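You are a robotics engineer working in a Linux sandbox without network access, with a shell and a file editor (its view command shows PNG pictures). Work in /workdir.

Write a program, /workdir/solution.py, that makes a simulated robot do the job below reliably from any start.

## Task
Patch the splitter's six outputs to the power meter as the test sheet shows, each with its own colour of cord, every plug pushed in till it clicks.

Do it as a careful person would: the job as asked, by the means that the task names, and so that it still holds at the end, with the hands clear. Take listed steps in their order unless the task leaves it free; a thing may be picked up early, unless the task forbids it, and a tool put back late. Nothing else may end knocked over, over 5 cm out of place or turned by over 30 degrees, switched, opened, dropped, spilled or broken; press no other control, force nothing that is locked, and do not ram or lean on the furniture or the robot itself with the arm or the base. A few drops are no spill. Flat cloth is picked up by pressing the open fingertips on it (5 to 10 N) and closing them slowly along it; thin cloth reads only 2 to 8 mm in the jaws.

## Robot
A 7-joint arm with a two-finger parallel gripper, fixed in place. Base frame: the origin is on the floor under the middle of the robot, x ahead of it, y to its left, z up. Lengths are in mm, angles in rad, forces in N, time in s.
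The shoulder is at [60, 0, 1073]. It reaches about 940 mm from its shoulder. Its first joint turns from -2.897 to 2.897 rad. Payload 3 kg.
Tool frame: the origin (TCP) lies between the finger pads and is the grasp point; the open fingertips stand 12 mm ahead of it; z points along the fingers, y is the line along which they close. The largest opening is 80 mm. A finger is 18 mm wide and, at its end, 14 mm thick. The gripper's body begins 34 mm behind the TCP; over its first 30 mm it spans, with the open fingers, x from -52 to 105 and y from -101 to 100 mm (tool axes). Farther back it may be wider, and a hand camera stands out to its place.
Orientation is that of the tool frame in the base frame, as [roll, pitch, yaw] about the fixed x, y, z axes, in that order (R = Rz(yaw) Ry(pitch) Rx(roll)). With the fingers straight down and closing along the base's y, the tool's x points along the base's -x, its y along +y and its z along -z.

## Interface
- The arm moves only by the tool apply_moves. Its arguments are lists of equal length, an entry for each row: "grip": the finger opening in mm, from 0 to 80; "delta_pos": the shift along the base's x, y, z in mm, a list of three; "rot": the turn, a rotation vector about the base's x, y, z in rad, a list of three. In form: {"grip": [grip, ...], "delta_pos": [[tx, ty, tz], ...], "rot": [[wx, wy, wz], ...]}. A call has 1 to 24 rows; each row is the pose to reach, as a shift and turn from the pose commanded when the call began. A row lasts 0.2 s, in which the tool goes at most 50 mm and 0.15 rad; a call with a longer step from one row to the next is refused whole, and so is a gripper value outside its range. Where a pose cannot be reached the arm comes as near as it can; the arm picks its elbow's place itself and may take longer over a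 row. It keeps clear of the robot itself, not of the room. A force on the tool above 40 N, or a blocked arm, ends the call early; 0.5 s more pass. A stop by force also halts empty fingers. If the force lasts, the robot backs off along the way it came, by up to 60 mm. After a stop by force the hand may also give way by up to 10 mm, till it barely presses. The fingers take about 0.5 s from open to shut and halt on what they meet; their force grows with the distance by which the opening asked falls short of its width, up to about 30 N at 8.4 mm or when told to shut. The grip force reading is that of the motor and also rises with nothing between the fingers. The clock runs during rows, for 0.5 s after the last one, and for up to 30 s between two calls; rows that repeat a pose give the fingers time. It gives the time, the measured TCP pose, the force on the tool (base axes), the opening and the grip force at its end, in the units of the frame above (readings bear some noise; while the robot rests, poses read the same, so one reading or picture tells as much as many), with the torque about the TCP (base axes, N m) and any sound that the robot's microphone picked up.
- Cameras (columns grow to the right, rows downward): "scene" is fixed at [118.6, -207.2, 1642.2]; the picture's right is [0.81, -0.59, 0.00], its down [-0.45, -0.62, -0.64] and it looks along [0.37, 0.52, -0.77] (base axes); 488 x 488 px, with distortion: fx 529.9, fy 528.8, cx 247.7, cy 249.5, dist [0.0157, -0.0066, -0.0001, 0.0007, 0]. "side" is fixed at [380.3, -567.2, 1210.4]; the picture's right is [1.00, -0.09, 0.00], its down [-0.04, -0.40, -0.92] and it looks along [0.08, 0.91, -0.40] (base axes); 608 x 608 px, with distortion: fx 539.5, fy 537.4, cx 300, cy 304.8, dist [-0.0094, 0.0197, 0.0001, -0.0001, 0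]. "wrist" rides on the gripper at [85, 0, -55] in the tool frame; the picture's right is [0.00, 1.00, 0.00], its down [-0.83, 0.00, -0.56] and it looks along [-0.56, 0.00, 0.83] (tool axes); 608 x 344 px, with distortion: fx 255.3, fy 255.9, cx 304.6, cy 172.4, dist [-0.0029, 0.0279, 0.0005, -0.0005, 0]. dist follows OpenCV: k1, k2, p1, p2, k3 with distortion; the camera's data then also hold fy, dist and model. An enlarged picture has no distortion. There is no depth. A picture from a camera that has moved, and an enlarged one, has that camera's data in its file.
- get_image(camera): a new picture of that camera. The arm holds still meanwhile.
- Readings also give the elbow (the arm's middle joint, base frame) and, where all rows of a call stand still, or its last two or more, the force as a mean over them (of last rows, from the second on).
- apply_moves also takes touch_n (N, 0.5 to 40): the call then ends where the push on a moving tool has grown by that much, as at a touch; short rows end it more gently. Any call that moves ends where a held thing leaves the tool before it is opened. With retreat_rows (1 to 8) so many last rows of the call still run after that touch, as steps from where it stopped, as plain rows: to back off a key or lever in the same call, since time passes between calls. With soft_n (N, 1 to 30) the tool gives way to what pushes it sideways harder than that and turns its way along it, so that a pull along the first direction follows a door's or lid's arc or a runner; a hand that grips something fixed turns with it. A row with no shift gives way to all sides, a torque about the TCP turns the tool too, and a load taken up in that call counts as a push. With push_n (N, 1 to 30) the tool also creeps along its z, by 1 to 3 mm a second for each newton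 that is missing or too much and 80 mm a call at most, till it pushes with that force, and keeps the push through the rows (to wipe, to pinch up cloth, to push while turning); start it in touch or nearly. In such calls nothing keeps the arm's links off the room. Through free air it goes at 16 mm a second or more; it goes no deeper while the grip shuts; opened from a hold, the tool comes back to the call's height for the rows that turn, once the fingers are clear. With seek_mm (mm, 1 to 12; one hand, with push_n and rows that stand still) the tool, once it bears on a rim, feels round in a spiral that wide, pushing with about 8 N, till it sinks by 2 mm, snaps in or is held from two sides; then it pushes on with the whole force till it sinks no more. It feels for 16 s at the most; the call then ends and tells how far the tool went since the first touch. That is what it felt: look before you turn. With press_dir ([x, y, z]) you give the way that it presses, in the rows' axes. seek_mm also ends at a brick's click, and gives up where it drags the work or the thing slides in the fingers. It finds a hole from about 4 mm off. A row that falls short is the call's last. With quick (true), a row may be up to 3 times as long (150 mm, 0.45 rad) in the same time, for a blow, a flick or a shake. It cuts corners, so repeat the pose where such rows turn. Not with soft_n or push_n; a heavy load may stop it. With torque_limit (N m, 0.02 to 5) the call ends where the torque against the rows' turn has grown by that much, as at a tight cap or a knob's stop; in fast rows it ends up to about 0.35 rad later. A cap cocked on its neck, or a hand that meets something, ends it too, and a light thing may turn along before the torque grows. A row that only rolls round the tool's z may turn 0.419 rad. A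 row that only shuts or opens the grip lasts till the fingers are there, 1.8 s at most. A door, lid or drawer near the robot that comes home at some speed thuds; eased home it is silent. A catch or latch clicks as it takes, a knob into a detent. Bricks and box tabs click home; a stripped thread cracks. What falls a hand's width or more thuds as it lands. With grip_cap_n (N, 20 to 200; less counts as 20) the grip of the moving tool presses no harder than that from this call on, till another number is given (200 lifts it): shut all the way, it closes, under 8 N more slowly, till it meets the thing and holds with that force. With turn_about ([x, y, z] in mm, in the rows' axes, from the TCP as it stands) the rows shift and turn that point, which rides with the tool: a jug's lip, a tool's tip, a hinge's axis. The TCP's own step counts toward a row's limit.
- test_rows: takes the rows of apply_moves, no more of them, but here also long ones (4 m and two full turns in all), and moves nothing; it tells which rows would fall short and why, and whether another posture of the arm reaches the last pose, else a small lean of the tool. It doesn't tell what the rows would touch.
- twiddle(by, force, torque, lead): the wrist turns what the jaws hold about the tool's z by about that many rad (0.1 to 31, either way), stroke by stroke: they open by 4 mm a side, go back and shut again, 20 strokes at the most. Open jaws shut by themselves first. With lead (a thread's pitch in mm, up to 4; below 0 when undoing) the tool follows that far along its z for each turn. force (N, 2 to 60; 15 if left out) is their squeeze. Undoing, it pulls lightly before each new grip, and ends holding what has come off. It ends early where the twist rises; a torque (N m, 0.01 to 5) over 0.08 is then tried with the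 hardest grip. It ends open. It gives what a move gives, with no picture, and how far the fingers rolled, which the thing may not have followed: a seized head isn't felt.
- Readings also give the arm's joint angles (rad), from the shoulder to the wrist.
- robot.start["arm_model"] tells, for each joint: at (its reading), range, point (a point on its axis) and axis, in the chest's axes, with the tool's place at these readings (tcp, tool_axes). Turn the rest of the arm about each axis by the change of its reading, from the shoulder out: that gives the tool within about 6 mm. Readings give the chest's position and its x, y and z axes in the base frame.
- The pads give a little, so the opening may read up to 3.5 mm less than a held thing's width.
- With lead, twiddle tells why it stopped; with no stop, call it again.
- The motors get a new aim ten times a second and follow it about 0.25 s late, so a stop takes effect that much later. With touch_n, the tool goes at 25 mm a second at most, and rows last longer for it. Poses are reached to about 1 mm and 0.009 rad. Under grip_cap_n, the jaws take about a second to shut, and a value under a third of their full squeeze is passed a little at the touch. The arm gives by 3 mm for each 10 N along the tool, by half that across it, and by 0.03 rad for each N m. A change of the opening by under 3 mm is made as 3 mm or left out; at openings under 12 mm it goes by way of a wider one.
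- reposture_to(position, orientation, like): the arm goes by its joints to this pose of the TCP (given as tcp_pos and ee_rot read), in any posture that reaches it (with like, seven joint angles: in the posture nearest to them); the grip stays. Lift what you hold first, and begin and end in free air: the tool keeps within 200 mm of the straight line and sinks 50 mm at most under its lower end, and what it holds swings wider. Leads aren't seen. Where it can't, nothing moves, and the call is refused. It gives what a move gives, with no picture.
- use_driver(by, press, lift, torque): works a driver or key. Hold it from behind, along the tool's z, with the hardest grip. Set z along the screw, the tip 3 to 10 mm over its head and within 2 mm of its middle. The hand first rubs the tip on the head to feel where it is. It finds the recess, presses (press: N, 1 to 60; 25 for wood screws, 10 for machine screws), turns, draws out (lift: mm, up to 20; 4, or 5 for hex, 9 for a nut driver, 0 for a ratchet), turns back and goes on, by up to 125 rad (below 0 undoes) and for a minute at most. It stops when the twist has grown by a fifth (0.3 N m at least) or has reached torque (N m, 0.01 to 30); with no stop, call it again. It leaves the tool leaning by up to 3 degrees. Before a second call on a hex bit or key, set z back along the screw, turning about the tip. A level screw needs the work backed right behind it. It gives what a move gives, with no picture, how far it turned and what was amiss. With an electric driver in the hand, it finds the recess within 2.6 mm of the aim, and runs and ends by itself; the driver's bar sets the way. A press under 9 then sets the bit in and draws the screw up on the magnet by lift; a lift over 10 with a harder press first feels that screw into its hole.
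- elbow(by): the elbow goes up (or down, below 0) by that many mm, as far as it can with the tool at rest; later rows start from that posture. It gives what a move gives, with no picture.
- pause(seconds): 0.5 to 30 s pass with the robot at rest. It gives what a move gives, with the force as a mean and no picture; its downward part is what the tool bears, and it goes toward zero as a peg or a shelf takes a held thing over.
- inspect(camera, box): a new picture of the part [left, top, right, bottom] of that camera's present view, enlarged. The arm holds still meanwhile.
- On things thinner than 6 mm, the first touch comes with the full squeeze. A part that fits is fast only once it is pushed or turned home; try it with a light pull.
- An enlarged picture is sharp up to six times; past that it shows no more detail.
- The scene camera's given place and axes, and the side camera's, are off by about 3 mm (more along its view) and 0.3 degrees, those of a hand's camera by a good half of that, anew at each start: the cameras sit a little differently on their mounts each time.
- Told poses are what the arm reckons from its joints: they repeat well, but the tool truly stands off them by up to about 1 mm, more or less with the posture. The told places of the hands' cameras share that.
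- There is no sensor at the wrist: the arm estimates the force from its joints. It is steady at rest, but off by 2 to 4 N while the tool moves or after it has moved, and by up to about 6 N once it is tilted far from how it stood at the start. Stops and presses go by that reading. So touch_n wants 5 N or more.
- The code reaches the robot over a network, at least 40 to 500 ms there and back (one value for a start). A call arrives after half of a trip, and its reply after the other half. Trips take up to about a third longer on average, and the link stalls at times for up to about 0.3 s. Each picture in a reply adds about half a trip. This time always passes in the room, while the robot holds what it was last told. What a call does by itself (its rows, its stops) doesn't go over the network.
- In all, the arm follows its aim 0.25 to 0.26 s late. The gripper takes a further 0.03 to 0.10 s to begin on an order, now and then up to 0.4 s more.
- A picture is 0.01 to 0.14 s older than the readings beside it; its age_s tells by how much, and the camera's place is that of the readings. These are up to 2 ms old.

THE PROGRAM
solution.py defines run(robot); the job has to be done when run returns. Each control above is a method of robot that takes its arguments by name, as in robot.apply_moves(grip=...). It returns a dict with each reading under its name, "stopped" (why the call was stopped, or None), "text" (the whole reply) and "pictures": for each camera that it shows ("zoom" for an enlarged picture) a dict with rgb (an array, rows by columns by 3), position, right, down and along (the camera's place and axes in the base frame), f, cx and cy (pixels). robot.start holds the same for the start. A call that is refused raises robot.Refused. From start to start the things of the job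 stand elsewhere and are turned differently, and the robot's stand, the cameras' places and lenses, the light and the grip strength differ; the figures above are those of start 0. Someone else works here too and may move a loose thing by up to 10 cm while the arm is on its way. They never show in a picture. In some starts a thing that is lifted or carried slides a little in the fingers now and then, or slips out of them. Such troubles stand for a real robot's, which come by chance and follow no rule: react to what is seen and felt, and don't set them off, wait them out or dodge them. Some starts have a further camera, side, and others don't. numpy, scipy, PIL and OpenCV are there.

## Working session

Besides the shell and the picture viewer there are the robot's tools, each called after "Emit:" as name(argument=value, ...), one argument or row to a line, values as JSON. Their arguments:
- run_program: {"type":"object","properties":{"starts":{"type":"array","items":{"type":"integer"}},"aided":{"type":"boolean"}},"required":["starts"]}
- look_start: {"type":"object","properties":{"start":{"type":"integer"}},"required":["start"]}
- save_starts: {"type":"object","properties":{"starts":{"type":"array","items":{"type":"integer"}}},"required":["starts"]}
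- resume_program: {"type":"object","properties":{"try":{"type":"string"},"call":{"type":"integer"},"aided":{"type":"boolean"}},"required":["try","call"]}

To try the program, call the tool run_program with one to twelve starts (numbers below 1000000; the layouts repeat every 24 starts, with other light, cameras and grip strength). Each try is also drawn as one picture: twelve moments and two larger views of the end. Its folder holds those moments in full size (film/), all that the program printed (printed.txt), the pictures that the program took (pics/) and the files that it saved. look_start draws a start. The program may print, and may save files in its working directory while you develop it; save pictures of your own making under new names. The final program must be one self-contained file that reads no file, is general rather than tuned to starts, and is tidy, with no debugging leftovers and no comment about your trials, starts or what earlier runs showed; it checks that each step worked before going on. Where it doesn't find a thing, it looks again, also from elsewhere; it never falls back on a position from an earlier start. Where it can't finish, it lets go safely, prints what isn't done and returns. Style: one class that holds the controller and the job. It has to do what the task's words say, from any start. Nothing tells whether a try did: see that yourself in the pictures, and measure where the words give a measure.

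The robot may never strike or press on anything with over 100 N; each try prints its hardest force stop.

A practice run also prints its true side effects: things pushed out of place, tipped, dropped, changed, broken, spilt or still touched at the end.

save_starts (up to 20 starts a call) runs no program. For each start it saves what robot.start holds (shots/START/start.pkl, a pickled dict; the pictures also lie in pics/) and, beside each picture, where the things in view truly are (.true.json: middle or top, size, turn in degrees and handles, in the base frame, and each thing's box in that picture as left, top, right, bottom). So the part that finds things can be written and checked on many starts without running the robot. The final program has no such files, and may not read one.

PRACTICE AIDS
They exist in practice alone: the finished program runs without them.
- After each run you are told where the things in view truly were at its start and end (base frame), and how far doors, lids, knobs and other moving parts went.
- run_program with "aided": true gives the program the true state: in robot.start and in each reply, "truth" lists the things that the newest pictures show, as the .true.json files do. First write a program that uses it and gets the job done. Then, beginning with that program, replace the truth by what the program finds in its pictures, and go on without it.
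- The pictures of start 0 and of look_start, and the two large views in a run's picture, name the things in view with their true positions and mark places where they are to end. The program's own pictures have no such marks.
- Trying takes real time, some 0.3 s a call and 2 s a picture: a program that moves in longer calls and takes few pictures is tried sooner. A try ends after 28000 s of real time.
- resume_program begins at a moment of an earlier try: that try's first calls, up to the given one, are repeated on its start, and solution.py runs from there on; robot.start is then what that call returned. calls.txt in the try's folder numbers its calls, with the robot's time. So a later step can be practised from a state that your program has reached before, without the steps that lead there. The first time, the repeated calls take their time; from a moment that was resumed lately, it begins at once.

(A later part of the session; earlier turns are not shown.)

Emit:
run_program(
  starts=[3,12,13,14,15,16,17,18,19,20,21,22],
)

```text
start 3: the program ran to its end; ended at 4 s after 5 calls; force stops 0; side effects: none; picture: runs/013_start3/film.png
truly, at the start (base frame, mm): blue patch cord middle [513.0, 310.0, 742.0]; blue plug middle [568.0, 603.0, 744.0], turned -11.0 degrees; blue plug middle [458.0, 17.0, 745.0], turned 169.0 degrees; orange patch cord middle [405.0, 152.0, 742.0]; orange plug middle [398.0, 450.0, 744.0], turned 1.0 degrees; orange plug middle [413.0, -146.0, 744.0], turned -179.0 degrees; green patch cord middle [580.0, 354.0, 742.0]; green plug middle [625.0, 649.0, 744.0], turned -9.0 degrees; green plug middle [535.0, 59.0, 744.0], turned 171.0 degrees; brown patch cord middle [441.0, 240.0, 742.0]; brown plug middle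 [443.0, 539.0, 744.0], turned 0.0 degrees; brown plug middle [439.0, -58.0, 744.0], turned 180.0 degrees; red patch cord middle [474.0, 204.0, 742.0]; red plug middle [479.0, 502.0, 744.0], turned -1.0 degrees; red plug middle [470.0, -94.0, 744.0], turned 179.0 degrees; yellow patch cord middle [323.0, 204.0, 742.0]
truly, at the end (base frame, mm): blue patch cord middle [513.0, 310.0, 742.0]; blue plug middle [568.0, 603.0, 744.0], turned -11.0 degrees; blue plug middle [458.0, 17.0, 745.0], turned 169.0 degrees; orange patch cord middle [405.0, 152.0, 742.0]; orange plug middle [398.0, 450.0, 744.0], turned 1.0 degrees; orange plug middle [413.0, -146.0, 744.0], turned -179.0 degrees; green patch cord middle [580.0, 354.0, 742.0]; green plug middle [625.0, 649.0, 744.0], turned -9.0 degrees; green plug middle [535.0, 59.0, 744.0], turned 171.0 degrees; brown patch cord middle [441.0, 240.0, 742.0]; brown plug middle [443.0, 539.0, 744.0], turned 0.0 degrees; brown plug middle [439.0, -58.0, 744.0], turned 180.0 degrees; red patch cord middle [474.0, 204.0, 742.0]; red plug middle [479.0, 502.0, 744.0], turned -1.0 degrees; red plug middle [470.0, -94.0, 744.0], turned 179.0 degrees; yellow patch cord middle [323.0, 204.0, 742.0]

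start 12: the program ran to its end; ended at 5 s after 5 calls; force stops 0; side effects: none; picture: runs/013_start12/film.png
truly, at the start (base frame, mm): blue patch cord middle [254.0, 563.0, 742.0]; blue plug middle [56.0, 785.0, 744.0], turned 42.0 degrees; blue plug middle [453.0, 340.0, 744.0], turned -138.0 degrees; orange patch cord middle [294.0, 322.0, 742.0]; orange plug middle [58.0, 503.0, 744.0], turned 53.0 degrees; orange plug middle [534.0, 149.0, 744.0], turned -129.0 degrees; green patch cord middle [314.0, 637.0, 742.0]; green plug middle [89.0, 832.0, 744.0], turned 49.0 degrees; green plug middle [536.0, 438.0, 744.0], turned -131.0 degrees; brown patch cord middle [339.0, 350.0, 742.0]; brown plug middle [147.0, 574.0, 744.0], turned 39.0 degrees; brown plug middle [513.0, 112.0, 744.0], turned -140.0 degrees; red patch cord middle [424.0, 410.0, 742.0]; red plug middle [243.0, 645.0, 744.0], turned 47.0 degrees; red plug middle [588.0, 161.0, 744.0], turned -147.0 degrees; yellow patch cord middle [228.0, 429.0, 742.0]
truly, at the end (base frame, mm): blue patch cord middle [254.0, 563.0, 742.0]; blue plug middle [56.0, 785.0, 744.0], turned 42.0 degrees; blue plug middle [453.0, 340.0, 744.0], turned -138.0 degrees; orange patch cord middle [294.0, 322.0, 742.0]; orange plug middle [58.0, 503.0, 744.0], turned 53.0 degrees; orange plug middle [534.0, 149.0, 744.0], turned -129.0 degrees; green patch cord middle [314.0, 637.0, 742.0]; green plug middle [89.0, 832.0, 744.0], turned 49.0 degrees; green plug middle [536.0, 438.0, 744.0], turned -131.0 degrees; brown patch cord middle [339.0, 350.0, 742.0]; brown plug middle [147.0, 574.0, 744.0], turned 39.0 degrees; brown plug middle [513.0, 112.0, 744.0], turned -140.0 degrees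; red patch cord middle [424.0, 410.0, 742.0]; red plug middle [243.0, 645.0, 744.0], turned 47.0 degrees; red plug middle [588.0, 161.0, 744.0], turned -147.0 degrees; yellow patch cord middle [228.0, 429.0, 742.0]

start 13: the program ran to its end; ended at 5 s after 5 calls; force stops 0; side effects: none; picture: runs/013_start13/film.png
truly, at the start (base frame, mm): blue patch cord middle [458.0, 377.0, 742.0]; blue plug middle [458.0, 676.0, 744.0], turned 0.0 degrees; blue plug middle [455.0, 79.0, 744.0], turned 177.0 degrees; orange patch cord middle [334.0, 263.0, 742.0]; orange plug middle [342.0, 561.0, 744.0], turned -2.0 degrees; orange plug middle [326.0, -36.0, 744.0], turned 178.0 degrees; green patch cord middle [556.0, 354.0, 742.0]; green plug middle [536.0, 651.0, 744.0], turned 4.0 degrees; green plug middle [577.0, 56.0, 744.0], turned -176.0 degrees; brown patch cord middle [419.0, 262.0, 742.0]; brown plug middle [430.0, 560.0, 744.0], turned -2.0 degrees; brown plug middle [408.0, -36.0, 744.0], turned 178.0 degrees; red patch cord middle [501.0, 281.0, 742.0]; red plug middle [554.0, 574.0, 744.0], turned -10.0 degrees; red plug middle [448.0, -12.0, 744.0], turned 168.0 degrees; yellow patch cord middle [393.0, 427.0, 742.0]
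truly, at the end (base frame, mm): blue patch cord middle [458.0, 377.0, 742.0]; blue plug middle [458.0, 676.0, 744.0], turned 0.0 degrees; blue plug middle [455.0, 79.0, 744.0], turned 177.0 degrees; orange patch cord middle [334.0, 263.0, 742.0]; orange plug middle [342.0, 561.0, 744.0], turned -2.0 degrees; orange plug middle [326.0, -36.0, 744.0], turned 178.0 degrees; green patch cord middle [556.0, 354.0, 742.0]; green plug middle [536.0, 651.0, 744.0], turned 4.0 degrees; green plug middle [577.0, 56.0, 744.0], turned -176.0 degrees; brown patch cord middle [419.0, 262.0, 742.0]; brown plug middle [430.0, 560.0, 744.0], turned -2.0 degrees; brown plug middle [408.0, -36.0, 744.0], turned 178.0 degrees; red patch cord middle [501.0, 281.0, 742.0]; red plug middle [554.0, 574.0, 744.0], turned -10.0 degrees; red plug middle [448.0, -12.0, 744.0], turned 168.0 degrees; yellow patch cord middle [393.0, 427.0, 742.0]

start 14: the program ran to its end; ended at 5 s after 5 calls; force stops 0; side effects: none; picture: runs/013_start14/film.png
truly, at the start (base frame, mm): blue patch cord middle [430.0, -461.0, 742.0]; blue plug middle [727.0, -483.0, 744.0], turned -94.0 degrees; blue plug middle [133.0, -439.0, 744.0], turned 86.0 degrees; orange patch cord middle [377.0, -343.0, 742.0]; orange plug middle [675.0, -342.0, 744.0], turned -90.0 degrees; orange plug middle [79.0, -344.0, 744.0], turned 90.0 degrees; green patch cord middle [323.0, -612.0, 742.0]; green plug middle [618.0, -568.0, 744.0], turned -82.0 degrees; green plug middle [28.0, -656.0, 744.0], turned 98.0 degrees; brown patch cord middle [291.0, -385.0, 742.0]; brown plug middle [586.0, -426.0, 744.0], turned -97.0 degrees; brown plug middle [-4.0, -359.0, 744.0], turned 84.0 degrees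; red patch cord middle [249.0, -505.0, 742.0]; red plug middle [548.0, -499.0, 744.0], turned -89.0 degrees; red plug middle [-49.0, -512.0, 744.0], turned 91.0 degrees; yellow patch cord middle [280.0, -401.0, 742.0]
truly, at the end (base frame, mm): blue patch cord middle [430.0, -461.0, 742.0]; blue plug middle [727.0, -483.0, 744.0], turned -94.0 degrees; blue plug middle [133.0, -439.0, 744.0], turned 86.0 degrees; orange patch cord middle [377.0, -343.0, 742.0]; orange plug middle [675.0, -342.0, 744.0], turned -90.0 degrees; orange plug middle [79.0, -344.0, 744.0], turned 90.0 degrees; green patch cord middle [323.0, -612.0, 742.0]; green plug middle [618.0, -568.0, 744.0], turned -82.0 degrees; green plug middle [28.0, -656.0, 744.0], turned 98.0 degrees; brown patch cord middle [291.0, -385.0, 742.0]; brown plug middle [586.0, -426.0, 744.0], turned -97.0 degrees; brown plug middle [-4.0, -359.0, 744.0], turned 84.0 degrees; red patch cord middle [249.0, -505.0, 742.0]; red plug middle [548.0, -499.0, 744.0], turned -89.0 degrees; red plug middle [-49.0, -512.0, 744.0], turned 91.0 degrees; yellow patch cord middle [280.0, -401.0, 742.0]

start 15: the program ran to its end; ended at 4 s after 5 calls; force stops 0; side effects: none; picture: runs/013_start15/film.png
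truly, at the start (base frame, mm): blue patch cord middle [559.0, 235.0, 742.0]; blue plug middle [565.0, 533.0, 744.0], turned -1.0 degrees; blue plug middle [553.0, -64.0, 744.0], turned 179.0 degrees; orange patch cord middle [476.0, 179.0, 742.0]; orange plug middle [462.0, 476.0, 744.0], turned 2.0 degrees; orange plug middle [492.0, -118.0, 744.0], turned -177.0 degrees; green patch cord middle [653.0, 219.0, 742.0]; green plug middle [637.0, 517.0, 744.0], turned 3.0 degrees; green plug middle [668.0, -79.0, 744.0], turned -177.0 degrees; brown patch cord middle [625.0, 357.0, 742.0]; brown plug middle [631.0, 656.0, 744.0], turned -1.0 degrees; brown plug middle [619.0, 59.0, 744.0], turned 179.0 degrees; red patch cord middle [596.0, 140.0, 742.0]; red plug middle [613.0, 438.0, 744.0], turned -3.0 degrees; red plug middle [578.0, -158.0, 744.0], turned 177.0 degrees; yellow patch cord middle [465.0, 338.0, 742.0]
truly, at the end (base frame, mm): blue patch cord middle [559.0, 235.0, 742.0]; blue plug middle [565.0, 533.0, 744.0], turned -1.0 degrees; blue plug middle [553.0, -64.0, 744.0], turned 179.0 degrees; orange patch cord middle [476.0, 179.0, 742.0]; orange plug middle [462.0, 476.0, 744.0], turned 2.0 degrees; orange plug middle [492.0, -118.0, 744.0], turned -177.0 degrees; green patch cord middle [653.0, 219.0, 742.0]; green plug middle [637.0, 517.0, 744.0], turned 3.0 degrees; green plug middle [668.0, -79.0, 744.0], turned -177.0 degrees; brown patch cord middle [625.0, 357.0, 742.0]; brown plug middle [631.0, 656.0, 744.0], turned -1.0 degrees; brown plug middle [619.0, 59.0, 744.0], turned 179.0 degrees; red patch cord middle [596.0, 140.0, 742.0]; red plug middle [613.0, 438.0, 744.0], turned -3.0 degrees; red plug middle [578.0, -158.0,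 744.0], turned 177.0 degrees; yellow patch cord middle [465.0, 338.0, 742.0]

start 16: the program ran to its end; ended at 4 s after 5 calls; force stops 0; side effects: none; picture: runs/013_start16/film.png
truly, at the start (base frame, mm): blue patch cord middle [626.0, 378.0, 742.0]; blue plug middle [420.0, 593.0, 744.0], turned 34.0 degrees; blue plug middle [847.0, 178.0, 744.0], turned -132.0 degrees; orange patch cord middle [471.0, 378.0, 742.0]; orange plug middle [267.0, 596.0, 744.0], turned 43.0 degrees; orange plug middle [675.0, 161.0, 744.0], turned -137.0 degrees; green patch cord middle [529.0, 493.0, 742.0]; green plug middle [325.0, 711.0, 744.0], turned 43.0 degrees; green plug middle [729.0, 273.0, 746.0], turned -140.0 degrees; brown patch cord middle [549.0, 259.0, 742.0]; brown plug middle [346.0, 477.0, 744.0], turned 43.0 degrees; brown plug middle [752.0, 40.0, 744.0], turned -137.0 degrees; red patch cord middle [564.0, 395.0, 742.0]; red plug middle [369.0, 621.0, 744.0], turned 39.0 degrees; red plug middle [761.0, 172.0, 744.0], turned -139.0 degrees; yellow patch cord middle [455.0, 207.0, 742.0]
truly, at the end (base frame, mm): blue patch cord middle [626.0, 378.0, 742.0]; blue plug middle [420.0, 593.0, 744.0], turned 34.0 degrees; blue plug middle [847.0, 178.0, 744.0], turned -132.0 degrees; orange patch cord middle [471.0, 378.0, 742.0]; orange plug middle [267.0, 596.0, 744.0], turned 43.0 degrees; orange plug middle [675.0, 161.0, 744.0], turned -137.0 degrees; green patch cord middle [529.0, 493.0, 742.0]; green plug middle [325.0, 711.0, 744.0], turned 43.0 degrees; green plug middle [729.0, 273.0, 746.0], turned -140.0 degrees; brown patch cord middle [549.0, 259.0, 742.0]; brown plug middle [346.0, 477.0, 744.0],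 turned 43.0 degrees; brown plug middle [752.0, 40.0, 744.0], turned -137.0 degrees; red patch cord middle [564.0, 395.0, 742.0]; red plug middle [369.0, 621.0, 744.0], turned 39.0 degrees; red plug middle [761.0, 172.0, 744.0], turned -139.0 degrees; yellow patch cord middle [455.0, 207.0, 742.0]

start 17: the program ran to its end; ended at 4 s after 5 calls; force stops 0; side effects: none; picture: runs/013_start17/film.png
truly, at the start (base frame, mm): blue patch cord middle [612.0, 170.0, 742.0]; blue plug middle [606.0, 469.0, 744.0], turned 1.0 degrees; blue plug middle [617.0, -128.0, 744.0], turned -179.0 degrees; orange patch cord middle [510.0, 47.0, 742.0]; orange plug middle [510.0, 345.0, 744.0], turned 0.0 degrees; orange plug middle [510.0, -251.0, 744.0], turned 180.0 degrees; green patch cord middle [696.0, 219.0, 742.0]; green plug middle [704.0, 517.0, 744.0], turned -1.0 degrees; green plug middle [688.0, -79.0, 744.0], turned 179.0 degrees; brown patch cord middle [583.0, 72.0, 742.0]; brown plug middle [589.0, 370.0, 744.0], turned -1.0 degrees; brown plug middle [578.0, -227.0, 744.0], turned 179.0 degrees; red patch cord middle [667.0, 89.0, 742.0]; red plug middle [648.0, 386.0, 744.0], turned 4.0 degrees; red plug middle [686.0, -209.0, 744.0], turned -176.0 degrees; yellow patch cord middle [472.0, 109.0, 742.0]
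truly, at the end (base frame, mm): blue patch cord middle [612.0, 170.0, 742.0]; blue plug middle [606.0, 469.0, 744.0], turned 1.0 degrees; blue plug middle [617.0, -128.0, 744.0], turned -179.0 degrees; orange patch cord middle [510.0, 47.0, 742.0]; orange plug middle [510.0, 345.0, 744.0], turned 0.0 degrees; orange plug middle [510.0, -251.0, 744.0], turned 180.0 degrees; green patch cord middle [696.0, 219.0, 742.0]; green plug middle [704.0, 517.0, 744.0], turned -1.0 degrees; green plug middle [688.0, -79.0, 744.0], turned 179.0 degrees; brown patch cord middle [583.0, 72.0, 742.0]; brown plug middle [589.0, 370.0, 744.0], turned -1.0 degrees; brown plug middle [578.0, -227.0, 744.0], turned 179.0 degrees; red patch cord middle [667.0, 89.0, 742.0]; red plug middle [648.0, 386.0, 744.0], turned 4.0 degrees; red plug middle [686.0, -209.0, 744.0], turned -176.0 degrees; yellow patch cord middle [472.0, 109.0, 742.0]

start 18: the program ran to its end; ended at 4 s after 5 calls; force stops 0; side effects: none; picture: runs/013_start18/film.png
truly, at the start (base frame, mm): blue patch cord middle [515.0, 183.0, 743.0]; blue plug middle [456.0, 425.0, 748.0], turned 69.0 degrees; blue plug middle [491.0, -109.0, 744.0], turned 171.0 degrees; orange patch cord middle [306.0, 309.0, 742.0]; orange plug middle [307.0, 606.0, 744.0], turned 0.0 degrees; orange plug middle [306.0, 12.0, 744.0], turned 180.0 degrees; green patch cord middle [536.0, 312.0, 742.0]; green plug middle [574.0, 603.0, 744.0], turned -9.0 degrees; green plug middle [474.0, 25.0, 744.0], turned 171.0 degrees; brown patch cord middle [481.0, 337.0, 742.0]; brown plug middle [525.0, 629.0, 744.0], turned -9.0 degrees; brown plug middle [485.0, 42.0, 744.0], turned -179.0 degrees; red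 patch cord middle [431.0, 167.0, 742.0]; red plug middle [458.0, 464.0, 744.0], turned -5.0 degrees; red plug middle [406.0, -130.0, 744.0], turned 175.0 degrees; yellow patch cord middle [324.0, 231.0, 742.0]
truly, at the end (base frame, mm): blue patch cord middle [515.0, 183.0, 743.0]; blue plug middle [456.0, 425.0, 748.0], turned 69.0 degrees; blue plug middle [491.0, -109.0, 744.0], turned 171.0 degrees; orange patch cord middle [306.0, 309.0, 742.0]; orange plug middle [307.0, 606.0, 744.0], turned 0.0 degrees; orange plug middle [306.0, 12.0, 744.0], turned 180.0 degrees; green patch cord middle [536.0, 312.0, 742.0]; green plug middle [574.0, 603.0, 744.0], turned -9.0 degrees; green plug middle [474.0, 25.0, 744.0], turned 171.0 degrees; brown patch cord middle [481.0, 337.0, 742.0]; brown plug middle [525.0, 629.0, 744.0], turned -9.0 degrees; brown plug middle [485.0, 42.0, 744.0], turned -179.0 degrees; red patch cord middle [431.0, 167.0, 742.0]; red plug middle [458.0, 464.0, 744.0], turned -5.0 degrees; red plug middle [406.0, -130.0, 744.0], turned 175.0 degrees; yellow patch cord middle [324.0, 231.0, 742.0]

start 19: the program ran to its end; ended at 5 s after 5 calls; force stops 0; side effects: none; picture: runs/013_start19/film.png
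truly, at the start (base frame, mm): blue patch cord middle [435.0, 374.0, 742.0]; blue plug middle [421.0, 669.0, 744.0], turned 3.0 degrees; blue plug middle [449.0, 79.0, 744.0], turned -177.0 degrees; orange patch cord middle [332.0, 343.0, 742.0]; orange plug middle [351.0, 641.0, 744.0], turned -4.0 degrees; orange plug middle [313.0, 46.0, 744.0], turned 176.0 degrees; green patch cord middle [482.0, 370.0, 742.0]; green plug middle [455.0, 664.0, 744.0], turned 2.0 degrees; green plug middle [519.0, 76.0, 744.0], turned -174.0 degrees; brown patch cord middle [458.0, 213.0, 742.0]; brown plug middle [441.0, 510.0, 744.0], turned 1.0 degrees; brown plug middle [471.0, -84.0, 744.0], turned -177.0 degrees; red patch cord middle [466.0, 284.0, 743.0]; red plug middle [487.0, 577.0, 744.0], turned -4.0 degrees; red plug middle [455.0, -12.0, 744.0], turned -180.0 degrees; yellow patch cord middle [445.0, 366.0, 743.0]
truly, at the end (base frame, mm): blue patch cord middle [435.0, 374.0, 742.0]; blue plug middle [421.0, 669.0, 744.0], turned 3.0 degrees; blue plug middle [449.0, 79.0, 744.0], turned -177.0 degrees; orange patch cord middle [332.0, 343.0, 742.0]; orange plug middle [351.0, 641.0, 744.0], turned -4.0 degrees; orange plug middle [313.0, 46.0, 744.0], turned 176.0 degrees; green patch cord middle [482.0, 370.0, 742.0]; green plug middle [455.0, 664.0, 744.0], turned 2.0 degrees; green plug middle [519.0, 76.0, 744.0], turned -174.0 degrees; brown patch cord middle [458.0, 213.0, 742.0]; brown plug middle [441.0, 510.0, 744.0], turned 1.0 degrees; brown plug middle [471.0, -84.0, 744.0], turned -177.0 degrees; red patch cord middle [466.0, 284.0, 743.0]; red plug middle [487.0, 577.0, 744.0], turned -4.0 degrees; red plug middle [455.0, -12.0, 744.0],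 turned -180.0 degrees; yellow patch cord middle [445.0, 366.0, 743.0]

start 20: the program ran to its end; ended at 4 s after 5 calls; force stops 0; side effects: none; picture: runs/013_start20/film.png
truly, at the start (base frame, mm): blue patch cord middle [422.0, 450.0, 742.0]; blue plug middle [221.0, 671.0, 744.0], turned 43.0 degrees; blue plug middle [622.0, 229.0, 744.0], turned -138.0 degrees; orange patch cord middle [350.0, 404.0, 742.0]; orange plug middle [166.0, 636.0, 744.0], turned 39.0 degrees; orange plug middle [534.0, 176.0, 744.0], turned -135.0 degrees; green patch cord middle [497.0, 552.0, 742.0]; green plug middle [329.0, 798.0, 744.0], turned 34.0 degrees; green plug middle [667.0, 307.0, 747.0], turned -145.0 degrees; brown patch cord middle [439.0, 300.0, 742.0]; brown plug middle [195.0, 471.0, 744.0], turned 55.0 degrees; brown plug middle [684.0, 129.0, 744.0], turned -125.0 degrees; red patch cord middle [565.0, 386.0, 742.0]; red plug middle [329.0, 568.0, 744.0], turned 51.0 degrees; red plug middle [803.0, 207.0, 744.0], turned -127.0 degrees; yellow patch cord middle [338.0, 503.0, 742.0]
truly, at the end (base frame, mm): blue patch cord middle [422.0, 450.0, 742.0]; blue plug middle [221.0, 671.0, 744.0], turned 43.0 degrees; blue plug middle [622.0, 229.0, 744.0], turned -138.0 degrees; orange patch cord middle [350.0, 404.0, 742.0]; orange plug middle [166.0, 636.0, 744.0], turned 39.0 degrees; orange plug middle [534.0, 176.0, 744.0], turned -135.0 degrees; green patch cord middle [497.0, 552.0, 742.0]; green plug middle [329.0, 798.0, 744.0], turned 34.0 degrees; green plug middle [667.0, 307.0, 747.0], turned -145.0 degrees; brown patch cord middle [439.0, 300.0, 742.0]; brown plug middle [195.0, 471.0, 744.0], turned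 55.0 degrees; brown plug middle [684.0, 129.0, 744.0], turned -125.0 degrees; red patch cord middle [565.0, 386.0, 742.0]; red plug middle [329.0, 568.0, 744.0], turned 51.0 degrees; red plug middle [803.0, 207.0, 744.0], turned -127.0 degrees; yellow patch cord middle [338.0, 503.0, 742.0]

start 21: the program ran to its end; ended at 5 s after 5 calls; force stops 0; side effects: none; picture: runs/013_start21/film.png
truly, at the start (base frame, mm): blue patch cord middle [525.0, 427.0, 742.0]; blue plug middle [497.0, 723.0, 744.0], turned 5.0 degrees; blue plug middle [554.0, 131.0, 744.0], turned -174.0 degrees; orange patch cord middle [409.0, 187.0, 742.0]; orange plug middle [393.0, 480.0, 744.0], turned 3.0 degrees; orange plug middle [425.0, -107.0, 744.0], turned -176.0 degrees; green patch cord middle [543.0, 411.0, 742.0]; green plug middle [546.0, 696.0, 744.0], turned -3.0 degrees; green plug middle [524.0, 131.0, 744.0], turned -170.0 degrees; brown patch cord middle [403.0, 254.0, 742.0]; brown plug middle [413.0, 550.0, 744.0], turned 0.0 degrees; brown plug middle [411.0, -38.0, 744.0], turned -171.0 degrees; red patch cord middle [495.0, 291.0, 742.0]; red plug middle [518.0, 585.0, 745.0], turned -9.0 degrees; red plug middle [489.0, -6.0, 744.0], turned 178.0 degrees; yellow patch cord middle [354.0, 365.0, 742.0]
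truly, at the end (base frame, mm): blue patch cord middle [525.0, 427.0, 742.0]; blue plug middle [497.0, 723.0, 744.0], turned 5.0 degrees; blue plug middle [554.0, 131.0, 744.0], turned -174.0 degrees; orange patch cord middle [409.0, 187.0, 742.0]; orange plug middle [393.0, 480.0, 744.0], turned 3.0 degrees; orange plug middle [425.0, -107.0, 744.0], turned -176.0 degrees; green patch cord middle [543.0, 411.0, 742.0]; green plug middle [546.0, 696.0, 744.0], turned -3.0 degrees; green plug middle [524.0, 131.0, 744.0], turned -170.0 degrees; brown patch cord middle [403.0, 254.0, 742.0]; brown plug middle [413.0, 550.0, 744.0], turned 0.0 degrees; brown plug middle [411.0, -38.0, 744.0], turned -171.0 degrees; red patch cord middle [495.0, 291.0, 742.0]; red plug middle [518.0, 585.0, 745.0], turned -9.0 degrees; red plug middle [489.0, -6.0, 744.0], turned 178.0 degrees; yellow patch cord middle [354.0, 365.0, 742.0]

start 22: the program ran to its end; ended at 4 s after 5 calls; force stops 0; side effects: none; picture: runs/013_start22/film.png
truly, at the start (base frame, mm): blue patch cord middle [669.0, -48.0, 742.0]; blue plug middle [872.0, 169.0, 744.0], turned -43.0 degrees; blue plug middle [462.0, -262.0, 744.0], turned 136.0 degrees; orange patch cord middle [375.0, -96.0, 742.0]; orange plug middle [591.0, 110.0, 744.0], turned -46.0 degrees; orange plug middle [160.0, -302.0, 744.0], turned 134.0 degrees; green patch cord middle [619.0, -206.0, 742.0]; green plug middle [796.0, 34.0, 744.0], turned -36.0 degrees; green plug middle [442.0, -446.0, 744.0], turned 144.0 degrees; brown patch cord middle [637.0, -107.0, 742.0]; brown plug middle [800.0, 137.0, 744.0], turned -36.0 degrees; brown plug middle [453.0, -337.0, 744.0], turned 144.0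 degrees; red patch cord middle [559.0, -116.0, 743.0]; red plug middle [768.0, 84.0, 746.0], turned -54.0 degrees; red plug middle [363.0, -336.0, 744.0], turned 135.0 degrees; yellow patch cord middle [639.0, -6.0, 742.0]
truly, at the end (base frame, mm): blue patch cord middle [669.0, -48.0, 742.0]; blue plug middle [872.0, 169.0, 744.0], turned -43.0 degrees; blue plug middle [462.0, -262.0, 744.0], turned 136.0 degrees; orange patch cord middle [375.0, -96.0, 742.0]; orange plug middle [591.0, 110.0, 744.0], turned -46.0 degrees; orange plug middle [160.0, -302.0, 744.0], turned 134.0 degrees; green patch cord middle [619.0, -206.0, 742.0]; green plug middle [796.0, 34.0, 744.0], turned -36.0 degrees; green plug middle [442.0, -446.0, 744.0], turned 144.0 degrees; brown patch cord middle [637.0, -107.0, 742.0]; brown plug middle [800.0, 137.0, 744.0], turned -36.0 degrees; brown plug middle [453.0, -337.0, 744.0], turned 144.0 degrees; red patch cord middle [559.0, -116.0, 743.0]; red plug middle [768.0, 84.0, 746.0], turned -54.0 degrees; red plug middle [363.0, -336.0, 744.0], turned 135.0 degrees; yellow patch cord middle [639.0, -6.0, 742.0]
```

View /workdir/v/a.png

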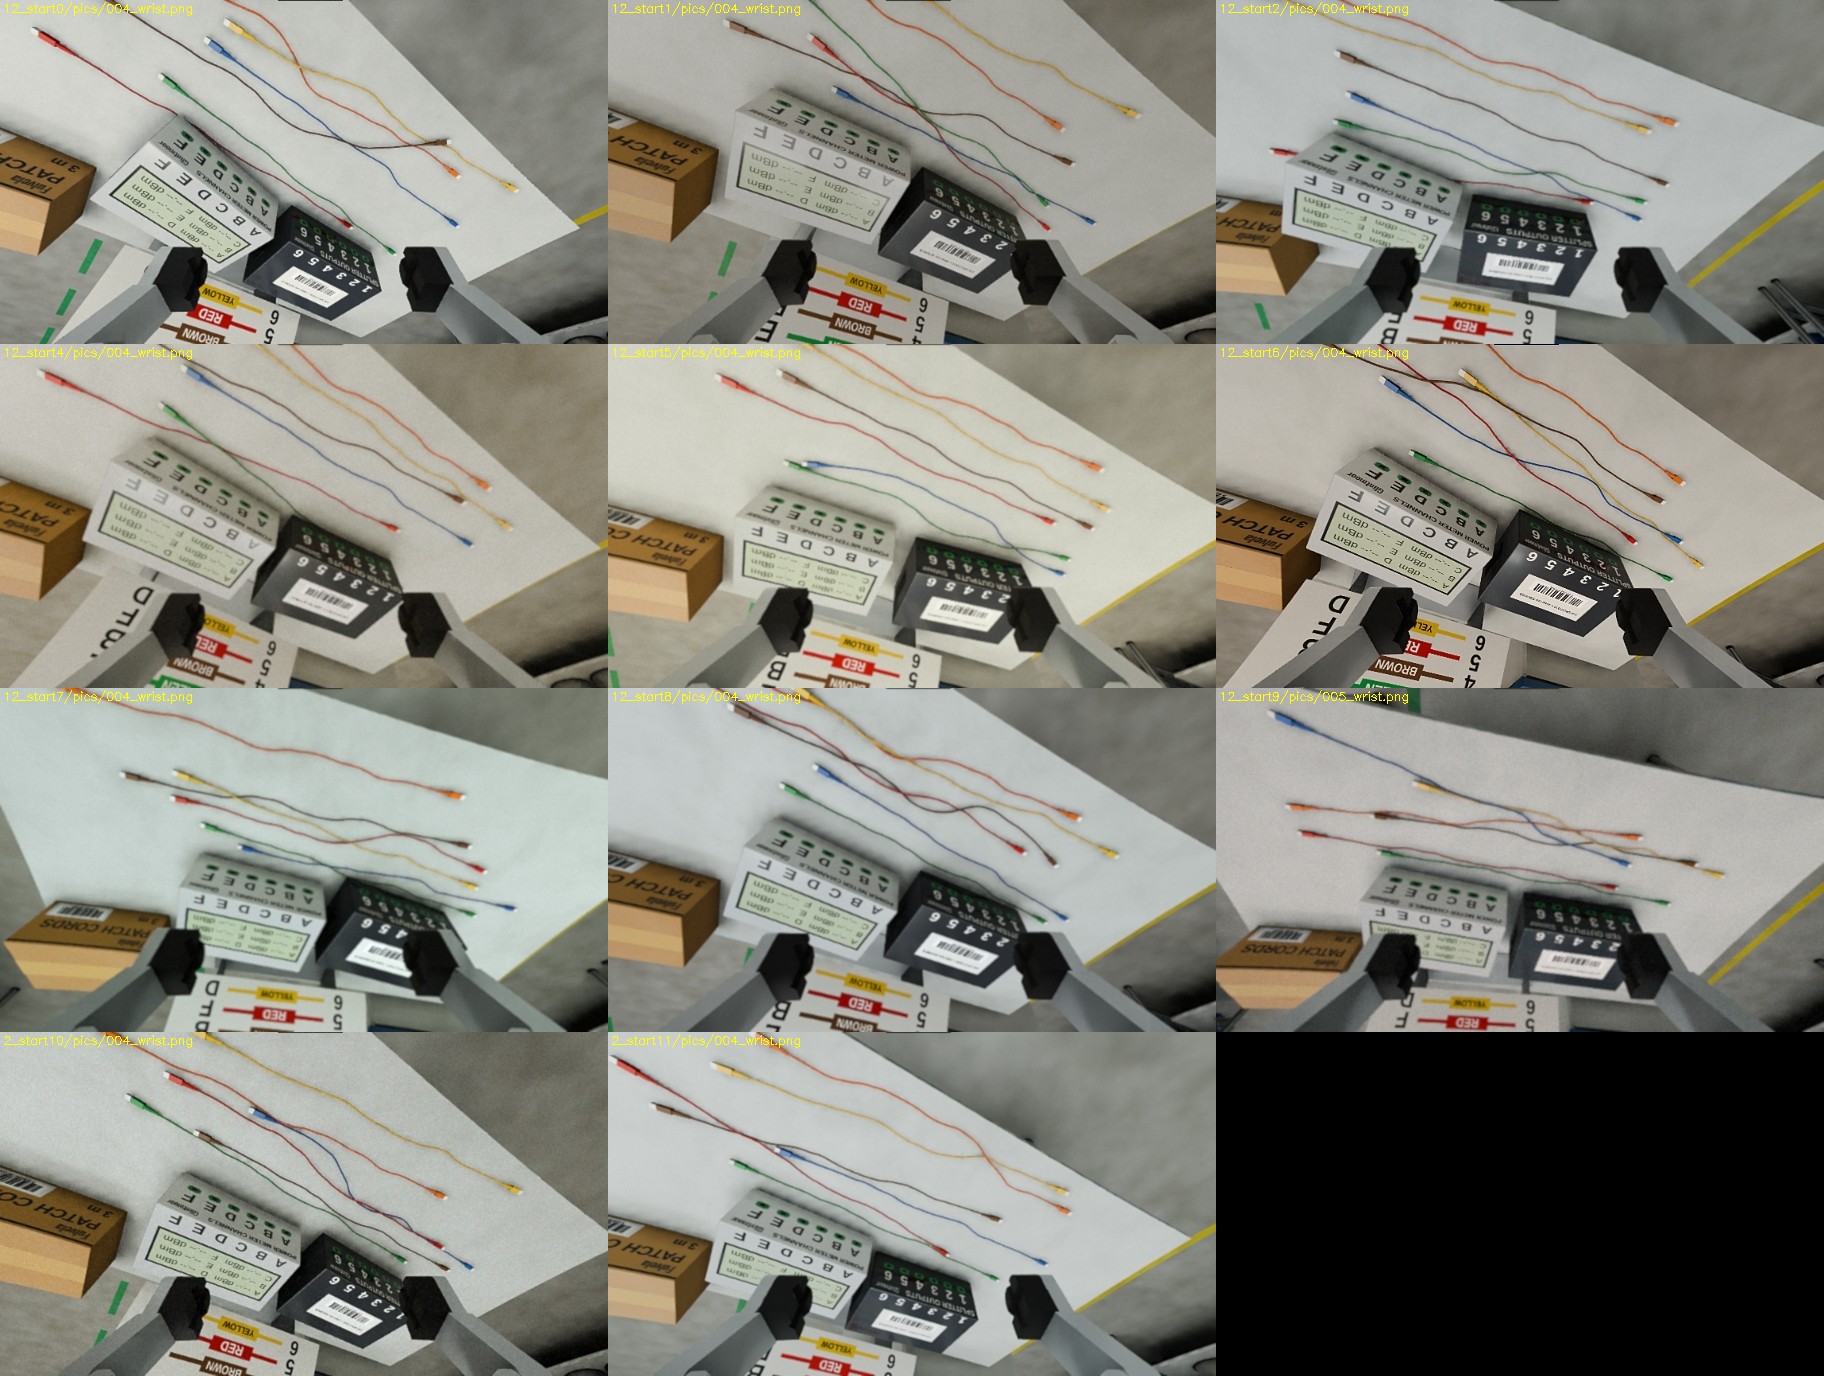

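```bash
cd /workdir && ls && cat geo.py kin.py lib.py exp.py mont.py sh.py && ls runs | head -80
```

```text
exp.py
geo.py
kin.py
lib.py
mont.py
pics
runs
sh.py
shots
solution.py
start0
v
import json,cv2,numpy as np
class Cam:
    def __init__(s,d,rgb=None):
        s.p=np.array(d['position'],float); s.R=np.array([d['right'],d['down'],d['along']],float)
        u,_,v=np.linalg.svd(s.R); s.R=u@v
        s.K=np.array([[d['f'],0,d['cx']],[0,d.get('fy',d['f']),d['cy']],[0,0,1.]]); s.dist=np.array(d.get('dist',[0]*5),float)
        s.rgb=rgb if rgb is not None else d.get('rgb')
    def proj(s,P):
        P=np.asarray(P,float); c=(P.reshape(-1,3)-s.p)@s.R.T
        x=c[:,0]/c[:,2];y=c[:,1]/c[:,2];r=x*x+y*y;k1,k2,p1,p2,k3=s.dist
        g=1+k1*r+k2*r*r
        u=x*g+2*p1*x*y+p2*(r+2*x*x); v=y*g+p1*(r+2*y*y)+2*p2*x*y
        return np.stack([u*s.K[0,0]+s.K[0,2],v*s.K[1,1]+s.K[1,2]],-1).reshape(P.shape[:-1]+(2,))
    def ray(s,uv):
        n=cv2.undistortPoints(np.array(uv,float).reshape(-1,1,2),s.K,s.dist).reshape(-1,2)
        d=np.c_[n,np.ones(len(n))]@s.R
        return (d/np.linalg.norm(d,axis=1)[:,None]).reshape(np.shape(uv)[:-1]+(3,))
    def onz(s,uv,z):
        d=s.ray(uv); return s.p+d*((z-s.p[2])/d[...,2])[...,None]
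    def warp(s,o,ex,ey,w,h):
        i,j=np.meshgrid(np.arange(w),np.arange(h))
        P=np.array(o)+i[...,None]*np.array(ex)+j[...,None]*np.array(ey)
        uv=s.proj(P).astype(np.float32)
        return cv2.remap(s.rgb,uv[...,0],uv[...,1],cv2.INTER_CUBIC)
def load(f):
    f=f.replace('.png','')
    return Cam(json.load(open(f+'.json')),cv2.imread(f+'.png')[...,::-1].copy())
def tri(obs):
    A=np.zeros((3,3));b=np.zeros(3)
    for c,uv in obs:
        d=c.ray(uv);M=np.eye(3)-np.outer(d,d);A+=M;b+=M@c.p
    X=np.linalg.solve(A,b)
    return X,[np.round(c.proj(X)-uv,1) for c,uv in obs]
def save(f,rgb): cv2.imwrite(f,np.ascontiguousarray(rgb[...,::-1]))
import numpy as np
from scipy.spatial.transform import Rotation as Ro
def rodr(a,t):
    K=np.array([[0,-a[2],a[1]],[a[2],0,-a[0]],[-a[1],a[0],0]]); return np.eye(3)+np.sin(t)*K+(1-np.cos(t))*K@K
class Arm:
    def __init__(s,st):
        m=st['arm_model']; s.q0=np.array(m['at']); s.rng=np.array(m['range']); c=np.array(st['chest position'])
        s.pt=np.array(m['point'])+c; s.ax=np.array(m['axis']); s.ax/=np.linalg.norm(s.ax,axis=1)[:,None]
        s.p0=np.array(m['tcp'])+c; s.R0=np.array(m['tool_axes']).T
    def fk(s,q):
        R=np.eye(3);t=np.zeros(3);P=[];A=[]
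        for i in range(7):
            P.append(R@s.pt[i]+t);A.append(R@s.ax[i])
            r=rodr(s.ax[i],q[i]-s.q0[i]); t=t+R@(s.pt[i]-r@s.pt[i]); R=R@r
        p=R@s.p0+t;P=np.array(P);A=np.array(A)
        return p,R@s.R0,np.vstack([np.cross(A,p-P).T/300,A.T]),P
    def ik(s,p,R,q,it=80):
        q=np.array(q,float); mid=s.rng.mean(1); half=(s.rng[:,1]-s.rng[:,0])/2
        for k in range(it):
            pp,RR,J,P=s.fk(q)
            e=np.r_[(p-pp)/300,Ro.from_matrix(R@RR.T).as_rotvec()]
            Ji=J.T@np.linalg.inv(J@J.T+1e-4*np.eye(6))
            u=(q-mid)/half
            dq=Ji@e-(np.eye(7)-Ji@J)@(0.3*u**7)*(k<it-10)
            q=np.clip(q+dq/max(1,np.abs(dq).max()/0.3),s.rng[:,0],s.rng[:,1])
        return q,np.linalg.norm(e),P
import numpy as np, cv2
from scipy.spatial.transform import Rotation as Ro
np.set_printoptions(precision=2,suppress=True,linewidth=200)
D=Ro.from_euler('xyz',[np.pi,0,np.pi])
def ori(yaw,tilt): return Ro.from_rotvec([0,0,yaw])*Ro.from_rotvec([0,-tilt,0])*D
class A:
    def __init__(s,robot):
        s.r=robot; s.st=robot.start; s.last=robot.start
        s.p=np.array(s.st['tcp_pos']); s.R=Ro.from_euler('xyz',s.st['ee_rot']); s.g=0 if s.st['finger_force']>5 else s.st['grip_width']
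    def go(s,p=None,R=None,g=None,step=45,hold=1,tag='',**kw):
        p=s.p if p is None else np.array(p,float); R=s.R if R is None else R; s.g=s.g if g is None else g
        d=p-s.p; w=(R*s.R.inv()).as_rotvec()
        n=max(1,int(np.ceil(max(np.linalg.norm(d)/step,np.linalg.norm(w)/0.14))))
        fr=[(k+1)/n for k in range(n)]+[1]*hold
        fr=fr[:24]
        r=s.r.apply_moves(grip=[s.g]*len(fr),delta_pos=[(d*f).tolist() for f in fr],rot=[(w*f).tolist() for f in fr],**kw)
        s.last=r
        if r['stopped']: s.p=np.array(r['tcp_pos']); s.R=Ro.from_euler('xyz',r['ee_rot'])
        else: s.p=p; s.R=R
        known=('time','tcp_pos','ee_rot','force','torque','grip_width','finger_force','joint','elbow','chest')
        print(tag,r['time'],r['tcp_pos'],'err',np.array(r['tcp_pos'])-p,(Ro.from_euler('xyz',r['ee_rot'])*R.inv()).as_rotvec()*57.3,'F',r['force'],'g',r['grip_width'],r['finger_force'],r['stopped'],[l for l in r['text'].split('\n') if not l.startswith(known)])
        return r
    def look(s,cam,P,half):
        c=s.r.get_image(camera=cam)['pictures'][cam] if cam not in s.st['pictures'] else s.st['pictures'][cam]; d=np.array(P)-c['position']
        u=c['cx']+c['f']*d@c['right']/(d@c['along']); v=c['cy']+c['f']*d@c['down']/(d@c['along'])
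        return s.r.inspect(camera=cam,box=[int(u-half),int(v-half),int(u+half),int(v+half)])
    def truth(s,name,near):
        T=[t for t in s.r.get_image(camera='scene')['truth'] if t['name']==name]
        t=min(T,key=lambda t:np.linalg.norm(np.array(t['centre'])-near)); print({k:t[k] for k in ('centre','yaw','tilt','foot_top_z')}); return t
def oriB(h,t): return Ro.from_rotvec([0,0,h])*Ro.from_rotvec([0,-t,0])*Ro.from_euler('x',np.pi)
def run(robot):
    a=A(robot); a.g=80
    c=robot.start['pictures']['scene']; P=c['position']+c['along']*(780-c['position'][2])/c['along'][2]
    az=np.arctan2(P[1],P[0]-60); pass
    az0=np.arctan2(a.p[1],a.p[0]-60)
    for t in np.linspace(az0,az,4)[1:]:
        a.go([60+400*np.cos(t),400*np.sin(t),1120],ori(t*abs((t-az0)/(az-az0)),0))
    robot.get_image(camera='wrist')
    robot.inspect(camera='wrist',box=[120,100,488,308])

import sys,cv2,numpy as np
def mont(ims,cols,out=None):
    h=max(i.shape[0] for i in ims);w=max(i.shape[1] for i in ims)
    rows=(len(ims)+cols-1)//cols
    M=np.zeros((rows*h,cols*w,3),np.uint8)
    for k,i in enumerate(ims):
        M[k//cols*h:k//cols*h+i.shape[0],k%cols*w:k%cols*w+i.shape[1]]=i
    if out: cv2.imwrite(out,M)
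    return M
if __name__=='__main__':
    ims=[]
    for f in sys.argv[3:]:
        i=cv2.imread(f); cv2.putText(i,f[-28:],(3,12),0,0.4,(0,255,255),1); ims.append(i)
    mont(ims,int(sys.argv[2]),sys.argv[1])
import glob,cv2,sys
from mont import mont
run=sys.argv[1]; lo=int(sys.argv[2]) if len(sys.argv)>2 else 1; hi=int(sys.argv[3]) if len(sys.argv)>3 else 9999
d=glob.glob(f'runs/{run}*')[0]
fs=[f for f in sorted(glob.glob(d+'/pics/*.png'),key=lambda f:int(f.split('/')[-1].split('_')[0])) if 'scene' not in f and lo<=int(f.split('/')[-1].split('_')[0])<=hi]
ims=[cv2.imread(f) for f in fs]
ims=[i[132:476] if i.shape[0]>400 else i for i in ims]
for i,f in zip(ims,fs): cv2.putText(i,f[-14:],(3,12),0,0.4,(0,255,255),1)
mont(ims[:15],3 if len(ims)>4 else 2,'v/a.png'); print(len(ims))
002_start1
004_start0
005_start0
006_start0
007_start0
008_start0
009_start0
010_start0
011_start0
012_start0
012_start1
012_start10
012_start11
012_start2
012_start3
012_start4
012_start5
012_start6
012_start7
012_start8
012_start9
013_start12
013_start13
013_start14
013_start15
013_start16
013_start17
013_start18
013_start19
013_start20
013_start21
013_start22
013_start3
```

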